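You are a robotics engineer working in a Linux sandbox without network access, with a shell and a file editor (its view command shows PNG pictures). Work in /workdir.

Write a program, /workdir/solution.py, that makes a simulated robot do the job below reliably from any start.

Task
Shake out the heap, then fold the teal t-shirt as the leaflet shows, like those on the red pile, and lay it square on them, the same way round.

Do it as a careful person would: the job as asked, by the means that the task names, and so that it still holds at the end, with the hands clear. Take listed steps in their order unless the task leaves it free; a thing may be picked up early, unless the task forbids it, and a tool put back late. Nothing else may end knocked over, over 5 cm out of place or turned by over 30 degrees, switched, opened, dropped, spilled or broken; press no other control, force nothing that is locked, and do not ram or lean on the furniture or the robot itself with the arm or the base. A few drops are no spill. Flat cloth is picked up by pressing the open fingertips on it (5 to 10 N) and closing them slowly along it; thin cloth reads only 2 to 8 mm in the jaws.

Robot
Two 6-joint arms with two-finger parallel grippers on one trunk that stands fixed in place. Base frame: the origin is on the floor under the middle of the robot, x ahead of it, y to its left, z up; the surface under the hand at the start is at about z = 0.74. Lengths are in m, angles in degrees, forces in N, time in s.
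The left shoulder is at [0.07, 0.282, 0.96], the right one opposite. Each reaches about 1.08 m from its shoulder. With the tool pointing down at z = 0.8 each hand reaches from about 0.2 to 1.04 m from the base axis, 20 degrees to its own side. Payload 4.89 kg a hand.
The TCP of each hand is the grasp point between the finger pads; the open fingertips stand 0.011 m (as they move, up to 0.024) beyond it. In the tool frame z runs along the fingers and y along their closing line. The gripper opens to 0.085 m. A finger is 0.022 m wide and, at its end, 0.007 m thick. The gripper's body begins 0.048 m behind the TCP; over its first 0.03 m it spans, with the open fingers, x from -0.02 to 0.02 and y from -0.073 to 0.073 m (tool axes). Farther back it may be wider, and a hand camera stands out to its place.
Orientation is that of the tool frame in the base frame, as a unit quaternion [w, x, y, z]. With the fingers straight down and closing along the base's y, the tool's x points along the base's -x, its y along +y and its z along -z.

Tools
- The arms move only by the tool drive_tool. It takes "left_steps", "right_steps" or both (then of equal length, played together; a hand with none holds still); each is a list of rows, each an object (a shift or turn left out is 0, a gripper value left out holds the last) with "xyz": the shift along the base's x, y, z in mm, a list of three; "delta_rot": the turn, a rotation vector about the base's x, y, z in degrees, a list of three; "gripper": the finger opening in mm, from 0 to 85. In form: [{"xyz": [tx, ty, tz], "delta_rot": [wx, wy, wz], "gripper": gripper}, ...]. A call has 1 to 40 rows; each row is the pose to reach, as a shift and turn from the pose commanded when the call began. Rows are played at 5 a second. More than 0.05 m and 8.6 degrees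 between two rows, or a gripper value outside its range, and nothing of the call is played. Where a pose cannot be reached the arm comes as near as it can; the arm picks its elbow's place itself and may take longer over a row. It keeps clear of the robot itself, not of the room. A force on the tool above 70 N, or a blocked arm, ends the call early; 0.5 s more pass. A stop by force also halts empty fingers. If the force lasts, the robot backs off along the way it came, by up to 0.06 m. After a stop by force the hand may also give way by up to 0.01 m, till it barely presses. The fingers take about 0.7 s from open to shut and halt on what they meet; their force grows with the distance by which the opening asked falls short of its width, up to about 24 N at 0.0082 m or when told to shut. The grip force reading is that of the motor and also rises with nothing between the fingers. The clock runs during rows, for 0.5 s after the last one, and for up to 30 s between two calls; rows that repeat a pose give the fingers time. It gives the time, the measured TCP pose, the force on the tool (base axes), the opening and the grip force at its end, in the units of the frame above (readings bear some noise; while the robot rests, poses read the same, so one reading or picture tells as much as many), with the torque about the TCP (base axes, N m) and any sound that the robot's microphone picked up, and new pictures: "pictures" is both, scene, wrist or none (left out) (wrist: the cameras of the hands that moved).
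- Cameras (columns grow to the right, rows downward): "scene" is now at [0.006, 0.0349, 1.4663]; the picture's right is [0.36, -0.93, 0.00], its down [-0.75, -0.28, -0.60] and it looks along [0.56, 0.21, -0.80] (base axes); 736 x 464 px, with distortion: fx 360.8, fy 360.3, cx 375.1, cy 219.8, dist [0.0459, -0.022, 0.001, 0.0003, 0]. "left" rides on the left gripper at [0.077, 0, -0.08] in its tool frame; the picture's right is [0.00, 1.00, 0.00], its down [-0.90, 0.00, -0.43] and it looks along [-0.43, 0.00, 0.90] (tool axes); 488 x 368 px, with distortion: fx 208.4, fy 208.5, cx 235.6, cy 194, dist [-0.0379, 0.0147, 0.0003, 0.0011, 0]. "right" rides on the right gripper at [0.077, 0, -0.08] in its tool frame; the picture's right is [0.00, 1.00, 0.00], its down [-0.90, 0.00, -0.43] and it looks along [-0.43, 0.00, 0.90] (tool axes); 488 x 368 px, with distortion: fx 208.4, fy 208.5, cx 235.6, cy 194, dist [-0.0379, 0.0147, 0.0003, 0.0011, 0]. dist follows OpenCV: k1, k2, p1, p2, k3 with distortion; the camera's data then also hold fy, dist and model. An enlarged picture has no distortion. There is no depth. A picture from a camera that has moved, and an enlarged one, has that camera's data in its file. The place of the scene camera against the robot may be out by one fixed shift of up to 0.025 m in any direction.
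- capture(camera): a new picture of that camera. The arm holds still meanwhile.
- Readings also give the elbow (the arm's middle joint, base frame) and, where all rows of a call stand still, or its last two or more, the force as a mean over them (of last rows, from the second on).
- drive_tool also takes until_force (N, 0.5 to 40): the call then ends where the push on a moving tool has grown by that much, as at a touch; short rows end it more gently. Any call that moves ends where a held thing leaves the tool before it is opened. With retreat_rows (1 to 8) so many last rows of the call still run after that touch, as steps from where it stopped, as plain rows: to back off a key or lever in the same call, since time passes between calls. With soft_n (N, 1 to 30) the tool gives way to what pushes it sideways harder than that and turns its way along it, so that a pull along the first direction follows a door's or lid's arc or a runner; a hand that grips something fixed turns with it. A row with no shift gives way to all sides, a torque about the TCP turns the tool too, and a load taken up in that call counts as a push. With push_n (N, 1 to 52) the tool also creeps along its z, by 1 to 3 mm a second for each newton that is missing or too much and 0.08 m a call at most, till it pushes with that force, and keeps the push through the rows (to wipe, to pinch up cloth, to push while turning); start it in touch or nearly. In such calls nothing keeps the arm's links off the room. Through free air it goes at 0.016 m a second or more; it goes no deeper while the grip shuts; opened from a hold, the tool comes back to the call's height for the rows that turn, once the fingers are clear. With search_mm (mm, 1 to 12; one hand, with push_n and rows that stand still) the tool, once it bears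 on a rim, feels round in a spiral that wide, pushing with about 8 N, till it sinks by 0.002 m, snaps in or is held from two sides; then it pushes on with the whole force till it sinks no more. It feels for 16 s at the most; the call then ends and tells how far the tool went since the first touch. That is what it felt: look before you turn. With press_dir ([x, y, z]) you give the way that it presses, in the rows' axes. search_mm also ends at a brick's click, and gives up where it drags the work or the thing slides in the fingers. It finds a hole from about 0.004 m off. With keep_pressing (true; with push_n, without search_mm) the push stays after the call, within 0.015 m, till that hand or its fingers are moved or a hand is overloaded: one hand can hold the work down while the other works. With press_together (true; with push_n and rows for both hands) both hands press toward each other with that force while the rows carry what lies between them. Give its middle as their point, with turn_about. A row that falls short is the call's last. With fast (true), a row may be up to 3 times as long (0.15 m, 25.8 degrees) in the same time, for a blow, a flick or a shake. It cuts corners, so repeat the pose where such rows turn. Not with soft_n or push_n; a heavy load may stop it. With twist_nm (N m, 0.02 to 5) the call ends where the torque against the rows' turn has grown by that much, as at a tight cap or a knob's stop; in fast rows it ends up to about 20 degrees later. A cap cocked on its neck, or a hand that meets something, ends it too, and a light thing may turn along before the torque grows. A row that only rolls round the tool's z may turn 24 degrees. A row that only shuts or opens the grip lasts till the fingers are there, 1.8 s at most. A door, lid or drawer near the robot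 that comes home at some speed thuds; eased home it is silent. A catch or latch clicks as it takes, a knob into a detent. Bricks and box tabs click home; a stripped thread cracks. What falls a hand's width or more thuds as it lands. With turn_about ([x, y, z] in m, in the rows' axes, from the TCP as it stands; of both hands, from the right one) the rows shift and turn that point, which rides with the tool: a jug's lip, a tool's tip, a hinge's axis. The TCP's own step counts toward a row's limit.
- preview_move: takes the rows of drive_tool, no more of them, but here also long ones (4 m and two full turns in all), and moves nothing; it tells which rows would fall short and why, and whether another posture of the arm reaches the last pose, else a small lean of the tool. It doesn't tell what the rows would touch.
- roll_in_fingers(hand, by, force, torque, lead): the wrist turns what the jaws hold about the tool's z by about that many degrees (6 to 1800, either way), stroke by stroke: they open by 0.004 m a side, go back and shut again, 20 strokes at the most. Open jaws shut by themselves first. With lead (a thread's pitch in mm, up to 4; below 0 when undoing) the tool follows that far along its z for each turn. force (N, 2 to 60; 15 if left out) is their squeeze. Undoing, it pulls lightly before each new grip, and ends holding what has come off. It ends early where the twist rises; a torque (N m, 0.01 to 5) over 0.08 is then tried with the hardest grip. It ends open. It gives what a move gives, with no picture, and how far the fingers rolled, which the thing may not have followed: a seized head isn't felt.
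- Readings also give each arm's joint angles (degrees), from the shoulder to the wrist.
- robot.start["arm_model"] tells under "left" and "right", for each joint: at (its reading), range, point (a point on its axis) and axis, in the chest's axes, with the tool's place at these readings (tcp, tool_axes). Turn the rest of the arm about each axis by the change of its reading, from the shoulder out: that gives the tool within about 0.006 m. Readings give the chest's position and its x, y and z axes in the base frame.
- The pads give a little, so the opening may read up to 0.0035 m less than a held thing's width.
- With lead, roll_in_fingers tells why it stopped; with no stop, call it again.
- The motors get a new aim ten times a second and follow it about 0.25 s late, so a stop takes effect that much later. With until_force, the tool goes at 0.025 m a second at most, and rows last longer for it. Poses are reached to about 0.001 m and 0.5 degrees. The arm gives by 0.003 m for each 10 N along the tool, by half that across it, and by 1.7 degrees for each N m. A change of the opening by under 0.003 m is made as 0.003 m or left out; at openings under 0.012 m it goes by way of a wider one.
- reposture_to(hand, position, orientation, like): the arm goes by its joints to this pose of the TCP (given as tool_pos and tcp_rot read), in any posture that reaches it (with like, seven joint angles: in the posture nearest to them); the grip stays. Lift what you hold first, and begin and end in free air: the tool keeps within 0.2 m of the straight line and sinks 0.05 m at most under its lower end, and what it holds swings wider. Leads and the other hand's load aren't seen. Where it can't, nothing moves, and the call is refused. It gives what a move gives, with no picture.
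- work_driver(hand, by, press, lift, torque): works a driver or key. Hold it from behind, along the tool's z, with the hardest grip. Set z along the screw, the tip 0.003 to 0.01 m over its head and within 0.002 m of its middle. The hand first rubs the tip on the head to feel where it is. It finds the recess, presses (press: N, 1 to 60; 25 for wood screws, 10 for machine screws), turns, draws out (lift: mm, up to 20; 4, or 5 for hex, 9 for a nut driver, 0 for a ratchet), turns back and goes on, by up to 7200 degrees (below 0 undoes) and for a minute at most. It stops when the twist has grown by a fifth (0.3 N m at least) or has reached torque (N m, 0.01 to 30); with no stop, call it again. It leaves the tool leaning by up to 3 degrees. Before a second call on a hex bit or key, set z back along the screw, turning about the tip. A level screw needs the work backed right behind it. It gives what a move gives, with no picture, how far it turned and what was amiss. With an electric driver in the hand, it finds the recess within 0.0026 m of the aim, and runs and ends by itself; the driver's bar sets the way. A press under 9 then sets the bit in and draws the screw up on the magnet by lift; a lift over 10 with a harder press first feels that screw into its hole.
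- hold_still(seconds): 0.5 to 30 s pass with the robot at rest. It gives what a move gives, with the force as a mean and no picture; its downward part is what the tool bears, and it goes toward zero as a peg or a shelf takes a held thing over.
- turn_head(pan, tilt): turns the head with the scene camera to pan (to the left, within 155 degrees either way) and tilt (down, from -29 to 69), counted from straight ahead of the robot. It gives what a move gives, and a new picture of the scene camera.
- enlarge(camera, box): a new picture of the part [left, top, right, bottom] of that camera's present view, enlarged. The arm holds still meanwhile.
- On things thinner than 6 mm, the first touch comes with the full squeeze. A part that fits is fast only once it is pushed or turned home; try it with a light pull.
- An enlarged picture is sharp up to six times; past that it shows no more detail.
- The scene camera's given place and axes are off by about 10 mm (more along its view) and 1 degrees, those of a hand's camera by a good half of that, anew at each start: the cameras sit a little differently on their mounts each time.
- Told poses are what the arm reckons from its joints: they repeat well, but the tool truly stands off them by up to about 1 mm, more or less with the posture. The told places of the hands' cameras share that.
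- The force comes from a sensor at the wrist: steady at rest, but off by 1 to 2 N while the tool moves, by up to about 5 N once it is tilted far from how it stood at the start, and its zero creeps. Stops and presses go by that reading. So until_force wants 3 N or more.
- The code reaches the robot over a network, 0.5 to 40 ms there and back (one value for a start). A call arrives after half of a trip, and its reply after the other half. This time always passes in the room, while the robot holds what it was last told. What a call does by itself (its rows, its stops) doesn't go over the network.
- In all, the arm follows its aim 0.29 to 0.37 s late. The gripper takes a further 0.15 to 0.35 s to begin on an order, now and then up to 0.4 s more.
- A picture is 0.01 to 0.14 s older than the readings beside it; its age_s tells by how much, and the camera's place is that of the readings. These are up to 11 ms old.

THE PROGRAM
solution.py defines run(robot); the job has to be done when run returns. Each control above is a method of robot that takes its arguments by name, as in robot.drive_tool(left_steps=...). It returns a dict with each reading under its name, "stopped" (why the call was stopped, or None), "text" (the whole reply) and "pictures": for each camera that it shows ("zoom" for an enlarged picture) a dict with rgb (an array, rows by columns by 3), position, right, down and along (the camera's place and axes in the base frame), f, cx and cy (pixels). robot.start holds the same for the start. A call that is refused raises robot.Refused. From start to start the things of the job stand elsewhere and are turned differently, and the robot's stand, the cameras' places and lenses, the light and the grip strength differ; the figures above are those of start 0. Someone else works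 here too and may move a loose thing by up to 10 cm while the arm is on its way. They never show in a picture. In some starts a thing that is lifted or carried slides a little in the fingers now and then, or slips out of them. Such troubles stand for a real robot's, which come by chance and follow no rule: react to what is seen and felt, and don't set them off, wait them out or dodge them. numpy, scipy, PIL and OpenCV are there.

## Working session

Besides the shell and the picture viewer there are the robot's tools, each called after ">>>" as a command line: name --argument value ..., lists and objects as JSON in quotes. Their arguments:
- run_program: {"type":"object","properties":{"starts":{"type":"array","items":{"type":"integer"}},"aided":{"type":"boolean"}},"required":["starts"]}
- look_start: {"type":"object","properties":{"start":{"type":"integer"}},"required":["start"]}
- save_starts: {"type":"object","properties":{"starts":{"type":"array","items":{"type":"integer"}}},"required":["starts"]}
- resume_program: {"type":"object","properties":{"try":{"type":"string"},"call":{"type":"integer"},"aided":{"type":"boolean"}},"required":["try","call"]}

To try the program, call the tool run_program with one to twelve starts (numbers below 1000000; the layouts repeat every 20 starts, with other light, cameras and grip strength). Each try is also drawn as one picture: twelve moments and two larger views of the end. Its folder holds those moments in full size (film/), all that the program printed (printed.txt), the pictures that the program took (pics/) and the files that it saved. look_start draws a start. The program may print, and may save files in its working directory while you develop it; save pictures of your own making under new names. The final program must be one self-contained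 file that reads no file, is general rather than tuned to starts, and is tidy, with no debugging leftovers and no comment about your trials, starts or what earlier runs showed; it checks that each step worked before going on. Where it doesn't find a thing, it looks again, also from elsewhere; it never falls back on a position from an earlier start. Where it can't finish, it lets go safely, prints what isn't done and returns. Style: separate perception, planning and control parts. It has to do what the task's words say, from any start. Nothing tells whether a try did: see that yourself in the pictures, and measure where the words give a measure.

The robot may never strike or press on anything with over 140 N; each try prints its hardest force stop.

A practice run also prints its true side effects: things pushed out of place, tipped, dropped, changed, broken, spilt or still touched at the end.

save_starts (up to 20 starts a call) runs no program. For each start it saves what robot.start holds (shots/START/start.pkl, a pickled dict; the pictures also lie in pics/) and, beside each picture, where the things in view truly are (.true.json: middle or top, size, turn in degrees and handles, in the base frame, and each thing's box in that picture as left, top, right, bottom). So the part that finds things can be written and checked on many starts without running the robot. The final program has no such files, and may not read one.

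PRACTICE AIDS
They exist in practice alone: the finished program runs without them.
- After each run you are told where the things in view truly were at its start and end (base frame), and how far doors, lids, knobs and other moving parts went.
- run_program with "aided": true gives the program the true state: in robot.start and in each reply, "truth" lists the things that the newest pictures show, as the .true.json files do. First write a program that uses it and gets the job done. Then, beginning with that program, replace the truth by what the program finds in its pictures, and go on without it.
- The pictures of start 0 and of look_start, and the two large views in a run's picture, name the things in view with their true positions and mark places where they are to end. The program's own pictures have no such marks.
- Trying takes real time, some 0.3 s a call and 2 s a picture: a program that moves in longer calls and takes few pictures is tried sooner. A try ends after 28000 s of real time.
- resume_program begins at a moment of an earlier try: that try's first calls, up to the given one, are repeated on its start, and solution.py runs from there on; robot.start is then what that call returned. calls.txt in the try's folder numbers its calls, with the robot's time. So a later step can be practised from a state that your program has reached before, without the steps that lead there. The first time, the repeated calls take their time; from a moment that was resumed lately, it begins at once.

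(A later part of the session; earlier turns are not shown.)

```bash
cd /workdir; ls; ls runs | tail -15; wc -l src/*.py; cat dev/var.py; cat dev/build.sh
```

```text
__pycache__
dev
pics
runs
shots
solution.py
src
src_009
src_012
src_015
src_old
start0
v
016_start36
016_start37
016_start39
017_start41
017_start43
017_start45
017_start46
017_start48
017_start50
017_start52
017_start53
017_start54
017_start56
017_start57
017_start59
  105 src/a_head.py
   99 src/b_camera.py
  366 src/c_perceive.py
  449 src/d_plan.py
  153 src/e_control.py
  391 src/f_job.py
 1563 total
COMMON=dict(ONCE=True,cap=165,MOST_SMOOTHINGS=2,PEEK=True)
P1=[(20,0,42),(20,8,42),(16,12,24),(14,14,10),(14,14,6)]
P2=[(28,0,42),(26,10,42),(18,14,26),(15,15,10),(15,15,6)]
P3=[(14,0,42),(14,8,36),(14,12,20),(14,14,6)]
P4=[(24,0,50),(24,14,50),(14,16,40),(14,16,20),(14,16,6)]
P5=[(22,0,42),(22,8,30),(22,12,16),(14,14,14),(14,14,6)]
P6=[(34,0,46),(30,12,46),(20,15,20),(16,15,12),(16,15,6)]
P7=[(20,0,42),(20,4,30),(17,6,16),(13,6,10),(13,6,6)]
P8=[(26,0,48),(26,22,48),(18,24,30),(13,24,12),(13,24,6)]
def _v(p,stroke,start=.085,**k): return dict(SCOOP_PATH=p,HEM_STROKE=stroke,HEM_STROKE_FROM=start,**k)
UPR=((0.012,0.008),(0.03,0.025),(0.03,0.06))
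VAR={1:_v(P1,None),3:_v(P2,(.03,.02),.055),5:_v(P3,(.026,.02),.05,HEM_RELEASE=UPR),6:_v(P4,None,HEM_RELEASE=UPR),8:_v(P5,(.032,.022)),10:_v(P6,(.022,.017),.045),
 12:_v(P7,None),13:_v(P8,(.03,.02),.055,HEM_RELEASE=UPR),14:_v(P1,(.032,.024),.06),16:_v(P2,None,HEM_RELEASE=UPR),17:_v(P4,(.026,.02),.05),19:_v(P5,(.022,.017))}
cd /workdir; cat src/[a-z]_*.py dev/hook.py dev/wrap.py dev/var.py > solution.py; python -m py_compile solution.py
```

```bash
cd /workdir; cat src/a_head.py src/b_camera.py src/c_perceive.py
```

```text
"""Shake out a teal t-shirt, fold it as the leaflet shows and lay it on the red pile."""
import itertools
import math
from dataclasses import dataclass, replace
from functools import cached_property

import cv2
import numpy as np
from scipy import ndimage, optimize, spatial
from scipy.spatial.transform import Rotation

HANDS = ("left", "right")
TABLE_Z = 0.74
TIP = 0.024  # from the TCP to the ends of nearly shut fingers
UP = np.array([0.0, 0.0, 1.0])


class Trouble(Exception):
    """The job cannot go on; the text says why."""


class Spoiled(Trouble):
    """A step went wrong in a way that starting afresh can mend."""


# ---------------------------------------------------------------- geometry

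def unit(v):
    v = np.asarray(v, float)
    return v / np.linalg.norm(v)


def azimuth(v):
    return math.degrees(math.atan2(v[1], v[0]))


def heading(angle):
    return np.array([math.cos(math.radians(angle)), math.sin(math.radians(angle))])


def left_of(v):
    return np.array([-v[1], v[0]])


def wrap(angle, centre=0.0, period=360.0):
    return (angle - centre + period / 2) % period - period / 2 + centre


def at_height(xy, z):
    return np.array([xy[0], xy[1], z], float)


def middle_of(points):
    return (points.min(0) + points.max(0)) / 2


def outside(outline, xy):
    """How far a point lies outside an outline; below zero within it."""
    if len(outline) < 3:
        return math.inf
    return -cv2.pointPolygonTest(outline.astype(np.float32), (float(xy[0]), float(xy[1])), True)


def attitude(yaw=0.0, lean=0.0, toward=0.0):
    """Fingers down, turned by yaw, then the wrist leant by `lean` toward an azimuth."""
    tilt = Rotation.from_rotvec(math.radians(lean) * at_height(left_of(heading(toward)), 0))
    return tilt * Rotation.from_euler("z", yaw, degrees=True) * Rotation.from_quat([0, 1, 0, 0])


@dataclass(frozen=True)
class Frame:
    """A place and a heading on the table; u runs along the heading and v to its left."""
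    origin: np.ndarray
    angle: float

    def turn(self, uv):
        u = heading(self.angle)
        return np.asarray(uv, float) @ np.array([u, left_of(u)])

    def world(self, uv):
        return self.origin + self.turn(uv)

    def local(self, xy):
        u = heading(self.angle)
        return (np.asarray(xy, float)[..., :2] - self.origin) @ np.array([u, left_of(u)]).T


def mean_frame(frames):
    return Frame(np.mean([f.origin for f in frames], 0), azimuth(sum(heading(f.angle) for f in frames)))


@dataclass(frozen=True)
class Pose:
    """Where the fingertips are and how the tool stands; `grip` is an opening in mm or None."""
    tip: np.ndarray
    rot: Rotation
    grip: float = None

    @property
    def tcp(self):
        return self.tip - self.rot.apply([0, 0, TIP])

    def moved(self, shift, grip=None):
        return Pose(self.tip + np.asarray(shift, float), self.rot, grip)


# ---------------------------------------------------------------- perception: cameras

class View:
    """One picture with its camera, set right by a mount error (shift and rotation vector)."""

    def __init__(self, picture, error=np.zeros(6)):
        self.picture = picture
        self.rgb = picture["rgb"]
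        self.position = np.asarray(picture["position"], float) + error[:3]
        axes = np.array([picture[key] for key in ("right", "down", "along")], float)
        self.axes = Rotation.from_rotvec(error[3:]).apply(axes)
        self.focal = np.array([picture["f"], picture.get("fy", picture["f"])], float)
        self.centre = np.array([picture["cx"], picture["cy"]], float)
        self.dist = np.asarray(picture.get("dist", np.zeros(5)), float)

    def project(self, points):
        d = (np.asarray(points, float) - self.position) @ self.axes.T
        depth = np.maximum(d[..., 2], 1e-3)
        x, y = np.clip(d[..., 0] / depth, -1.6, 1.6), np.clip(d[..., 1] / depth, -1.6, 1.6)
        k1, k2, p1, p2, k3 = self.dist
        r2 = x * x + y * y
        gain = 1 + r2 * (k1 + r2 * (k2 + r2 * k3))
        bent = np.stack([x * gain + 2 * p1 * x * y + p2 * (r2 + 2 * x * x),
                         y * gain + p1 * (r2 + 2 * y * y) + 2 * p2 * x * y], -1)
        return self.centre + self.focal * bent

    def rays(self, pixels):
        flat = ((np.asarray(pixels, float) - self.centre) / self.focal).reshape(-1, 1, 2)
        flat = cv2.undistortPoints(flat, np.eye(3), self.dist)[:, 0]
        return np.c_[flat, np.ones(len(flat))] @ self.axes

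    def on_plane(self, pixels, z):
        rays = self.rays(pixels)
        return (self.position + rays * ((z - self.position[2]) / rays[:, 2:]))[:, :2]

    def box_around(self, points):
        pixels = self.project(points)
        size = np.array(self.rgb.shape[1::-1]) - 1
        low = np.clip(pixels.min(0), 0, size - 24)
        high = np.clip(pixels.max(0), low + 24, size)
        return [int(v) for v in (*low, *high)]


def fingertip_corners(pose):
    """The corners of the end of two shut fingers."""
    return pose.tip + pose.rot.apply([[x, y, z] for x in (-0.011, 0.011)
                                      for y in (-0.0065, 0.0065) for z in (-0.008, 0)])


def tip_marks(pixels, along):
    """How far an outline reaches along a direction, and its middle across it."""
    across = pixels @ left_of(along)
    return np.array([(pixels @ along).max(), (across.min() + across.max()) / 2])


def find_fingertip(view, pose):
    """The direction of the shut black fingers in a picture and their tip's marks, or None."""
    tip, back = view.project([pose.tip, pose.tip - pose.rot.apply([0, 0, 0.01])])
    along, per_cm = unit(tip - back), np.linalg.norm(tip - back)
    rgb = cv2.GaussianBlur(view.rgb, (0, 0), 1.0).astype(float)
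    bright, chroma = rgb.max(2), np.ptp(rgb, axis=2)
    dark = (bright < 0.58 * np.percentile(bright, 70)) & (chroma < 0.32 * bright + 6)
    dark = ndimage.binary_opening(ndimage.binary_closing(dark, iterations=2), iterations=2)
    labels, count = ndimage.label(dark)
    if not count:
        return None
    pixels = np.argwhere(labels == 1 + np.argmax(np.bincount(labels.ravel())[1:]))[:, ::-1].astype(float)
    pixels = pixels[np.linalg.norm(pixels - tip, axis=1) < 7 * per_cm]
    if len(pixels) < per_cm ** 2:
        return None
    depth = (pixels @ along).max() - pixels @ along
    end = pixels[depth < np.ptp(view.project(fingertip_corners(pose)) @ along)]
    width = np.ptp(end @ left_of(along))
    expected = np.ptp(view.project(fingertip_corners(pose)) @ left_of(along))
    return (along, tip_marks(end, along)) if 0.7 < width / expected < 1.35 else None


def fit_mount_error(sightings):
    """The camera error that explains (picture, pose, direction, marks) of fingertips."""
    def misses(error, chosen):
        out = []
        for picture, pose, along, marks in chosen:
            view = View(picture, error)
            per_mm = view.focal[0] * 0.001 / np.linalg.norm(pose.tip - view.position)
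            out.append((tip_marks(view.project(fingertip_corners(pose)), along) - marks) / per_mm)
        return np.ravel(out)

    def solve(chosen):
        return optimize.least_squares(
            lambda error: np.r_[error[:3] / 0.02, error[3:] / math.radians(1.0), misses(error, chosen)],
            np.zeros(6), x_scale=0.01)

    best = solve(sightings)
    while len(sightings) > 3 and np.abs(misses(best.x, sightings)).max() > 1.5:
        subsets = [sightings[:k] + sightings[k + 1:] for k in range(len(sightings))]
        best, sightings = min(((solve(subset), subset) for subset in subsets), key=lambda found: found[0].cost)
    return best.x


# ---------------------------------------------------------------- perception: things on the table

# The t-shirt's pattern: u from the hem to the collar, v to the left.
HALF_PATTERN = {"hem": (0.0, 0.166), "armpit": (0.259, 0.166), "cuff": (0.247, 0.207),
                "tip": (0.335, 0.26), "shoulder": (0.41, 0.135), "neck": (0.448, 0.055),
                "nape": (0.433, 0.025)}
FOLD_V = 0.089  # half the width of the folded shirt
LEAFLET_DEPTH, LEAFLET_HEIGHT = 0.14, 0.265  # from its front foot to its ridge
# The wall behind the table and the shelf on it, with a margin: (before the table's far edge, height).
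WALL_PROFILE = [(0.04, TABLE_Z), (0.04, 1.39), (0.23, 1.47), (0.23, 1.9)]


def pattern(folded=()):
    """The outline's corners by (name, side), with the sides in `folded` (+1 left, -1 right) turned in."""
    def half(side):
        points = dict(HALF_PATTERN)
        if side in folded:
            points = {"hem": (0.0, FOLD_V), "armpit": (0.259, FOLD_V), "shoulder": (0.43, FOLD_V),
                      "neck": points["neck"], "nape": points["nape"]}
        return [((name, side), np.array([u, side * v])) for name, (u, v) in points.items()]

    return dict(half(-1) + half(1)[::-1])


def resample(polygon, step=0.003):
    ring = np.vstack([polygon, polygon[:1]])
    run = np.r_[0, np.cumsum(np.linalg.norm(np.diff(ring, axis=0), axis=1))]
    at = np.arange(0, run[-1], step)
    return np.c_[np.interp(at, run, ring[:, 0]), np.interp(at, run, ring[:, 1])]


def area_of(polygon):
    return cv2.contourArea(np.asarray(polygon, np.float32))


def smooth_rgb(view):
    return [channel.astype(float) for channel in cv2.split(cv2.GaussianBlur(view.rgb, (0, 0), 0.8))]


def teal_mask(view):
    r, g, b = smooth_rgb(view)
    bluish = (g > 1.12 * r + 3) & (b > 0.95 * r) & (b < 1.25 * g)
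    if not bluish.any():
        return bluish
    return bluish & (b < 1.13 * np.percentile(b[bluish] / g[bluish], 40) * g + 2)


def red_mask(view):
    r, g, b = smooth_rgb(view)
    return (r > 1.6 * g + 4) & (b > 0.62 * g) & (r > 1.5 * b)


def blobs(view, mask, z, least_area):
    """The outlines of a mask's patches on the level plane z, largest first."""
    mask = ndimage.binary_opening(mask, iterations=1)
    contours = cv2.findContours(mask.astype(np.uint8), cv2.RETR_EXTERNAL, cv2.CHAIN_APPROX_NONE)[0]
    outlines = [view.on_plane(c[:, 0], z) for c in contours
                if len(c) > 20 and (view.rays(c[:, 0])[:, 2] < -0.15).all()]
    outlines = sorted((o for o in outlines if area_of(o) > least_area), key=area_of, reverse=True)
    return [resample(o) for o in outlines]


def print_share(view):
    """The share of the largest teal patch in a picture that is white print."""
    labels, count = ndimage.label(ndimage.binary_opening(teal_mask(view)))
    if not count:
        return 0.0
    patch = ndimage.binary_fill_holes(labels == 1 + np.argmax(np.bincount(labels.ravel())[1:]))
    inside = ndimage.binary_erosion(patch, iterations=6)
    if not inside.any():
        return 0.0
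    r, g, b = smooth_rgb(view)
    dimmest = np.minimum(np.minimum(r, g), b)
    white = inside & (dimmest > 1.8 * np.median(dimmest[inside]) + 12) & (dimmest > 0.62 * np.maximum(r, g))
    return white.sum() / inside.sum()


class TopView:
    """A picture redrawn on a grid over the plane of the table."""
    step = 0.004
    xs, ys = np.arange(0.08, 1.2, step), np.arange(-1.0, 0.9, step)

    def __init__(self, view):
        self.grid = np.stack(np.meshgrid(self.xs, self.ys, indexing="ij"), -1)
        pixels = view.project(np.dstack([self.grid, np.full(self.grid.shape[:2], TABLE_Z)])).astype(np.float32)
        top = cv2.remap(cv2.GaussianBlur(view.rgb, (0, 0), 0.7), pixels[..., 0], pixels[..., 1],
                        cv2.INTER_LINEAR, borderMode=cv2.BORDER_REPLICATE).astype(float) + 4
        r, g, b = np.moveaxis(top, 2, 0)
        self.colour = np.dstack([np.log(top.mean(2)), 3 * np.log(r / b), 5 * np.log(r / g)])
        self.cloth = ndimage.binary_dilation((g > 1.05 * r) & (g > 0.9 * b) | (r > 1.6 * g), iterations=5)

    def edge(self, axis, along, search):
        """The first long straight step in colour on a search along x (axis 0) or y (axis 1)."""
        values, others = (self.xs, self.ys) if axis == 0 else (self.ys, self.xs)
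        change = np.linalg.norm(np.roll(self.colour, 2, axis) - np.roll(self.colour, -2, axis), axis=2)
        change = np.ma.masked_array(change, self.cloth).swapaxes(0, axis)
        profile = np.ma.median(change[:, slice(*np.searchsorted(others, along))], axis=1).filled(0)
        order = np.arange(*np.searchsorted(values, sorted(search)))[::1 if search[0] < search[1] else -1]
        first = np.argmax(profile[order] > 0.5 * min(profile[order].max(), 0.7))
        return values[order[first + np.argmax(profile[order[first:first + 3]])]]


@dataclass
class Table:
    near: float
    far: float
    left: float
    width: float = 1.2

    def margin(self, xy):
        """How far points lie inside the table's edges."""
        x, y = np.asarray(xy, float)[..., 0], np.asarray(xy, float)[..., 1]
        return np.min([x - self.near, self.far - x, self.left - y, y - self.left + self.width], axis=0)


def find_table(view):
    top = TopView(view)
    near = top.edge(0, (-0.3, 0.3), (0.5, 0.1))
    far = top.edge(0, (0.0, 0.35), (near + 0.45, 1.18))
    return Table(near, far, top.edge(1, (near + 0.1, far - 0.05), (0.3, 0.88)))


def find_leaflet(view, table):
    """The outline of the part of the table that the pale leaflet covers or hides."""
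    top = TopView(view)
    x, y = top.grid[..., 0], top.grid[..., 1]
    searched = (table.margin(top.grid) > 0.02) & (x > table.near + 0.2) & (y > -0.6)
    wood = np.median(top.colour[searched & ~top.cloth, 1])
    pale = searched & (top.colour[..., 1] < wood - 0.5) & (top.colour[..., 2] > -0.4)
    labels, count = ndimage.label(ndimage.binary_opening(pale, iterations=2))
    sizes = np.bincount(labels[x > table.near + 0.45], minlength=count + 1)[1:]
    if not count or sizes.max() * top.step ** 2 < 0.01:
        return np.zeros((0, 2))
    points = top.grid[labels == 1 + np.argmax(sizes)]
    return resample(points[spatial.ConvexHull(points).vertices], 0.01)


@dataclass
class Scene:
    """The table, and the outlines of what stands on it besides the shirt."""
    table: Table
    leaflet: np.ndarray
    pile: np.ndarray

    @cached_property
    def leaflet_face(self):
        """Points on the leaflet's front, which leans back from its foot."""
        if len(self.leaflet) < 3:
            return np.array([[self.table.far + 1, 0, 0]])
        left, right = (self.leaflet[np.argmin(self.leaflet @ [1, slant])] for slant in (-0.5, 0.5))
        slope = at_height(LEAFLET_DEPTH * left_of(unit(right - left)), LEAFLET_HEIGHT)
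        return np.array([at_height(foot, TABLE_Z) + share * slope
                         for foot in np.linspace(left, right, 22) for share in np.linspace(0, 1, 12)])

    @cached_property
    def obstacles(self):
        """Points on what stands higher than the pile: the leaflet, the wall and its shelf."""
        profile = np.vstack([np.linspace(a, b, 16) for a, b in zip(WALL_PROFILE, WALL_PROFILE[1:])])
        wall = [(self.table.far - before, y, z) for before, z in profile for y in np.arange(-0.9, 0.9, 0.04)]
        return np.vstack([self.leaflet_face, wall])

    def left_of_things(self, pile_gap, leaflet_gap):
        """The y from which on the table is free by these gaps."""
        return max(self.pile[:, 1].max() + pile_gap, self.leaflet[:, 1].max(initial=-1.0) + leaflet_gap)


def find_pile(view, table):
    found = [o for o in blobs(view, red_mask(view), TABLE_Z + 0.02, 0.001) if table.margin(o.mean(0)) > 0.02]
    return found[0] if found else None


def find_shirt(view, scene, z):
    """The outline of the largest teal patch on the table that is not printed on the leaflet, or None."""
    found = [o for o in blobs(view, teal_mask(view), z, 0.004)
             if scene.table.margin(o.mean(0)) > -0.02 and outside(scene.leaflet, o.mean(0)) > 0]
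    return found[0] if found else None


@dataclass
class Fit:
    """The pattern laid over an outline: as a whole (frame) and corner by corner."""
    outline: np.ndarray
    frame: Frame
    corners: dict
    misfit: float  # the gap between outline and rigid pattern that 97 % of the body stays under
    tucked: list   # the sides, not yet folded in, whose sleeve does not lie spread out


def rigid_fit(source, target):
    a, b = source - source.mean(0), target - target.mean(0)
    angle = math.degrees(math.atan2((a[:, 0] * b[:, 1] - a[:, 1] * b[:, 0]).sum(), (a * b).sum()))
    return Frame(target.mean(0) - Frame(np.zeros(2), angle).world(source.mean(0)), angle)


def fit_pattern(outline, folded, angles):
    """Fits the pattern with these sides folded to an outline, trying each of the given headings."""
    shape = pattern(folded)
    corners = np.array(list(shape.values()))
    model = resample(corners)
    model_tree, outline_tree = spatial.cKDTree(model), spatial.cKDTree(outline)
    best = None
    for angle in angles:
        frame = Frame(outline.mean(0) - Frame(np.zeros(2), angle).world(model.mean(0)), angle)
        for _ in range(25):
            gap_out, to_model = model_tree.query(frame.local(outline))
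            gap_in, to_outline = outline_tree.query(frame.world(model))
            gaps = np.r_[gap_out, gap_in]
            close = gaps < max(0.004, 3 * np.median(gaps))
            frame = rigid_fit(np.vstack([model[to_model], model])[close],
                              np.vstack([outline, outline[to_outline]])[close])
        score = np.minimum(gaps, 0.03).mean()
        if best is None or score < best[0]:
            best = (score, frame, gaps)
    _, frame, gaps = best
    u, v = np.vstack([frame.local(outline), model]).T
    sleeves = (u > 0.2) & (np.abs(v) > 0.14) & ~np.isin(np.sign(v), folded)
    bent = bend_to_outline(frame.world(corners), outline)
    tucked = [side for side in (1, -1) if gaps[sleeves & (side * v > 0)].max(initial=0) > 0.03]
    return Fit(outline, frame, dict(zip(shape, bent)), np.percentile(gaps[~sleeves], 97), tucked)


def bend_to_outline(rigid, outline):
    """Lets a polygon's corners give way until its sides lie on the outline."""
    count = len(rigid)
    following = (np.arange(count) + 1) % count
    sides = np.kron(np.eye(count)[following] - np.eye(count), np.eye(2))
    corners, rows = rigid, np.arange(len(outline))
    for reach in (0.03, 0.02, 0.012, 0.008, 0.008):
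        edges = corners[following] - corners
        share = np.clip(((outline[:, None] - corners) * edges).sum(2) / (edges ** 2).sum(1), 0, 1)
        gaps = np.linalg.norm(corners + share[..., None] * edges - outline[:, None], axis=2)
        k = gaps.argmin(1)
        normals = edges[k][:, ::-1] * [1, -1] / np.linalg.norm(edges[k], axis=1)[:, None]
        weight = (gaps[rows, k] < reach)[:, None]
        data = np.zeros((len(outline), count, 2))
        data[rows, k] = normals * (1 - share[rows, k])[:, None]
        data[rows, following[k]] = normals * share[rows, k][:, None]
        matrix = np.vstack([data.reshape(len(outline), -1) * weight, 0.3 * sides, 0.02 * np.eye(2 * count)])
        wanted = np.r_[(normals * outline * weight).sum(1), 0.3 * sides @ rigid.ravel(), 0.02 * rigid.ravel()]
        corners = np.linalg.lstsq(matrix, wanted, rcond=None)[0].reshape(-1, 2)
    return corners


def find_hem(outline):
    """The frame of a hem that lies free, with both side seams square to it, or None."""
    polygon = cv2.approxPolyDP(outline.astype(np.float32), 0.014, True)[:, 0].astype(float)
    for start, end in zip(polygon, np.roll(polygon, -1, axis=0)):
        if not 0.2 < np.linalg.norm(end - start) < 0.37:
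            continue
        middle = (start + end) / 2
        inward = left_of(end - start) * np.sign(left_of(end - start) @ (outline.mean(0) - middle))
        frame = Frame(middle, azimuth(inward))
        u, v = frame.local(outline).T
        along = (np.abs(u) < 0.03) & (np.abs(v) < 0.1)
        slope, offset = np.polyfit(v[along], u[along], 1)
        frame = Frame(frame.world([offset, 0]), frame.angle - math.degrees(math.atan(slope)))
        u, v = frame.local(outline).T
        seams = [v[(u > 0.045) & (u < 0.14) & (side * v > 0)] for side in (1, -1)]
        if u.min() < -0.025 or min(map(len, seams)) < 20 or max(map(np.std, seams)) > 0.008:
            continue
        left, right = map(np.median, seams)
        if abs(left - right - 2 * HALF_PATTERN["hem"][1]) < 0.035:
            return Frame(frame.world([0, (left + right) / 2]), frame.angle)
    return None


def is_stitched(view, outline):
    """For each point of an outline, whether a faint line runs just inside it, as a hem's stitches do."""
    edge = ndimage.gaussian_filter1d(outline, 3, axis=0, mode="wrap")
    along = np.roll(edge, -3, axis=0) - np.roll(edge, 3, axis=0)
    inward = along[:, ::-1] * [-1, 1] / np.linalg.norm(along, axis=1)[:, None]
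    inward *= np.sign(cv2.contourArea(edge.astype(np.float32), True))
    points = edge[:, None] + np.arange(0.004, 0.025, 0.001)[:, None] * inward[:, None]
    pixels = view.project(np.dstack([points, np.full(points.shape[:2], TABLE_Z + 0.003)])).astype(np.float32)
    green = cv2.remap(view.rgb[..., 1].astype(np.float32) + 1, pixels[..., 0], pixels[..., 1], cv2.INTER_LINEAR,
                      borderMode=cv2.BORDER_REPLICATE)
    green = ndimage.gaussian_filter(green, (2.5, 0.7), mode=("wrap", "nearest"))
    contrast = (np.minimum(green[:, :-8], green[:, 8:]) / green[:, 4:-4] - 1).max(1)
    return (contrast > 0.022) & (contrast < 0.1)


def find_hem_corner(view, outline):
    """A large square corner with stitches along one side, as a frame that heads along those, or None."""
    stitched = is_stitched(view, outline)
    bulge = np.linalg.norm(2 * outline - np.roll(outline, 20, axis=0) - np.roll(outline, -20, axis=0), axis=1)
    best = (0.3, None)
    for k in np.flatnonzero(bulge == ndimage.maximum_filter1d(bulge, 41, mode="wrap")):
        arms = [(k + way * np.arange(8, 48)) % len(outline) for way in (-1, 1)]
        sides = np.array([outline[arm[-1]] - outline[arm[0]] for arm in arms])
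        lengths = np.linalg.norm(sides, axis=1)
        square = abs(sides[0] @ sides[1]) < 0.5 * lengths.prod()
        if lengths.min() < 0.1 or not square or outside(outline, outline[k] + 0.2 * sides.sum(0)) > 0:
            continue
        seen = [stitched[arm[:28]].mean() for arm in arms]
        if np.ptp(seen) > best[0]:
            best = (np.ptp(seen), Frame(outline[k], azimuth(sides[np.argmax(seen)])))
    return best[1]


@dataclass
class Box:
    """A folded shirt's rectangle; its frame lies in the middle and heads for the collar."""
    frame: Frame
    length: float
    width: float

    def beyond(self, points):
        """How far the farthest of some points lies outside the rectangle."""
        return (np.abs(self.frame.local(points)) - [self.length / 2, self.width / 2]).max()

    def corners(self):
        return self.frame.world(np.array([[1, 1], [1, -1], [-1, -1], [-1, 1]]) * [self.length / 2, self.width / 2])


def fit_box(outline, angle):
    """The rectangle whose sides lie on an outline's, with a heading near the given one."""
    def sides_at(trial):
        frame = Frame(outline.mean(0), trial)
        uv = frame.local(outline)
        off, half = uv - middle_of(uv), np.ptp(uv, axis=0) / 2
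        middle = np.abs(off) < 0.7 * half
        groups = [uv[middle[:, 1] & (off[:, 0] < 0), 0], uv[middle[:, 0] & (off[:, 1] < 0), 1],
                  uv[middle[:, 0] & (off[:, 1] > 0), 1]]
        if min(len(g) for g in groups) < 3:
            return math.inf, frame, (*uv.min(0), *uv.max(0)[::-1])
        rough = sum(np.abs(g - np.median(g)).sum() for g in groups) / sum(len(g) for g in groups)
        return rough, frame, (*(np.median(g) for g in groups), np.percentile(uv[:, 0], 98))

    _, frame, (back, right, left, front) = min((sides_at(angle + d) for d in np.arange(-25, 25.1, 0.5)),
                                               key=lambda found: found[0])
    middle = frame.world([(back + front) / 2, (right + left) / 2])
    return Box(Frame(middle, frame.angle), front - back, left - right)


def collar_heading(outline):
    """Of a folded shirt's four sides, the collar's is the one that is scalloped."""
    angle = cv2.minAreaRect(outline.astype(np.float32))[2]

    def scallop(trial):
        uv = Frame(outline.mean(0), trial).local(outline)
        uv = uv - middle_of(uv)
        front = uv[uv[:, 0] > 0]
        return front[:, 0].max() - np.median(front[np.abs(front[:, 1]) < 0.025, 0]) + 0.2 * np.ptp(uv[:, 0])

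    return wrap(max((angle + 90 * k for k in range(4)), key=scallop))



def collar_points(outline, frame):
    """How far to the left the collar's left and right points lie on a folded shirt with this frame."""
    u, v = frame.local(outline).T
    across = np.arange(-0.1, 0.1, 0.002)
    front = np.array([u[np.abs(v - at) < 0.002].max(initial=0.0) for at in across])
    merit = 1.5 * front - ndimage.grey_opening(front, size=17)
    return np.array([across[np.argmax(merit - (np.abs(side * across - 0.043) > 0.036))] for side in (1, -1)])


def crease_share(view, packet):
    """The share of a folded shirt's top, short of its collar end, that lies in dark creases."""
    uv = np.stack(np.meshgrid(np.arange(0.025 - packet.length / 2, packet.length / 2 - 0.075, 0.001),
                              np.arange(0.02 - packet.width / 2, packet.width / 2 - 0.02, 0.001)), -1)
    pixels = view.project(np.dstack([packet.frame.world(uv), np.full(uv.shape[:2], TABLE_Z + 0.025)])).astype(np.float32)
    green = cv2.remap(view.rgb[..., 1].astype(np.float32), pixels[..., 0], pixels[..., 1], cv2.INTER_LINEAR)
    green = ndimage.gaussian_filter(green, 1.0)
    return np.mean(green < 0.75 * ndimage.grey_closing(green, size=15))
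```

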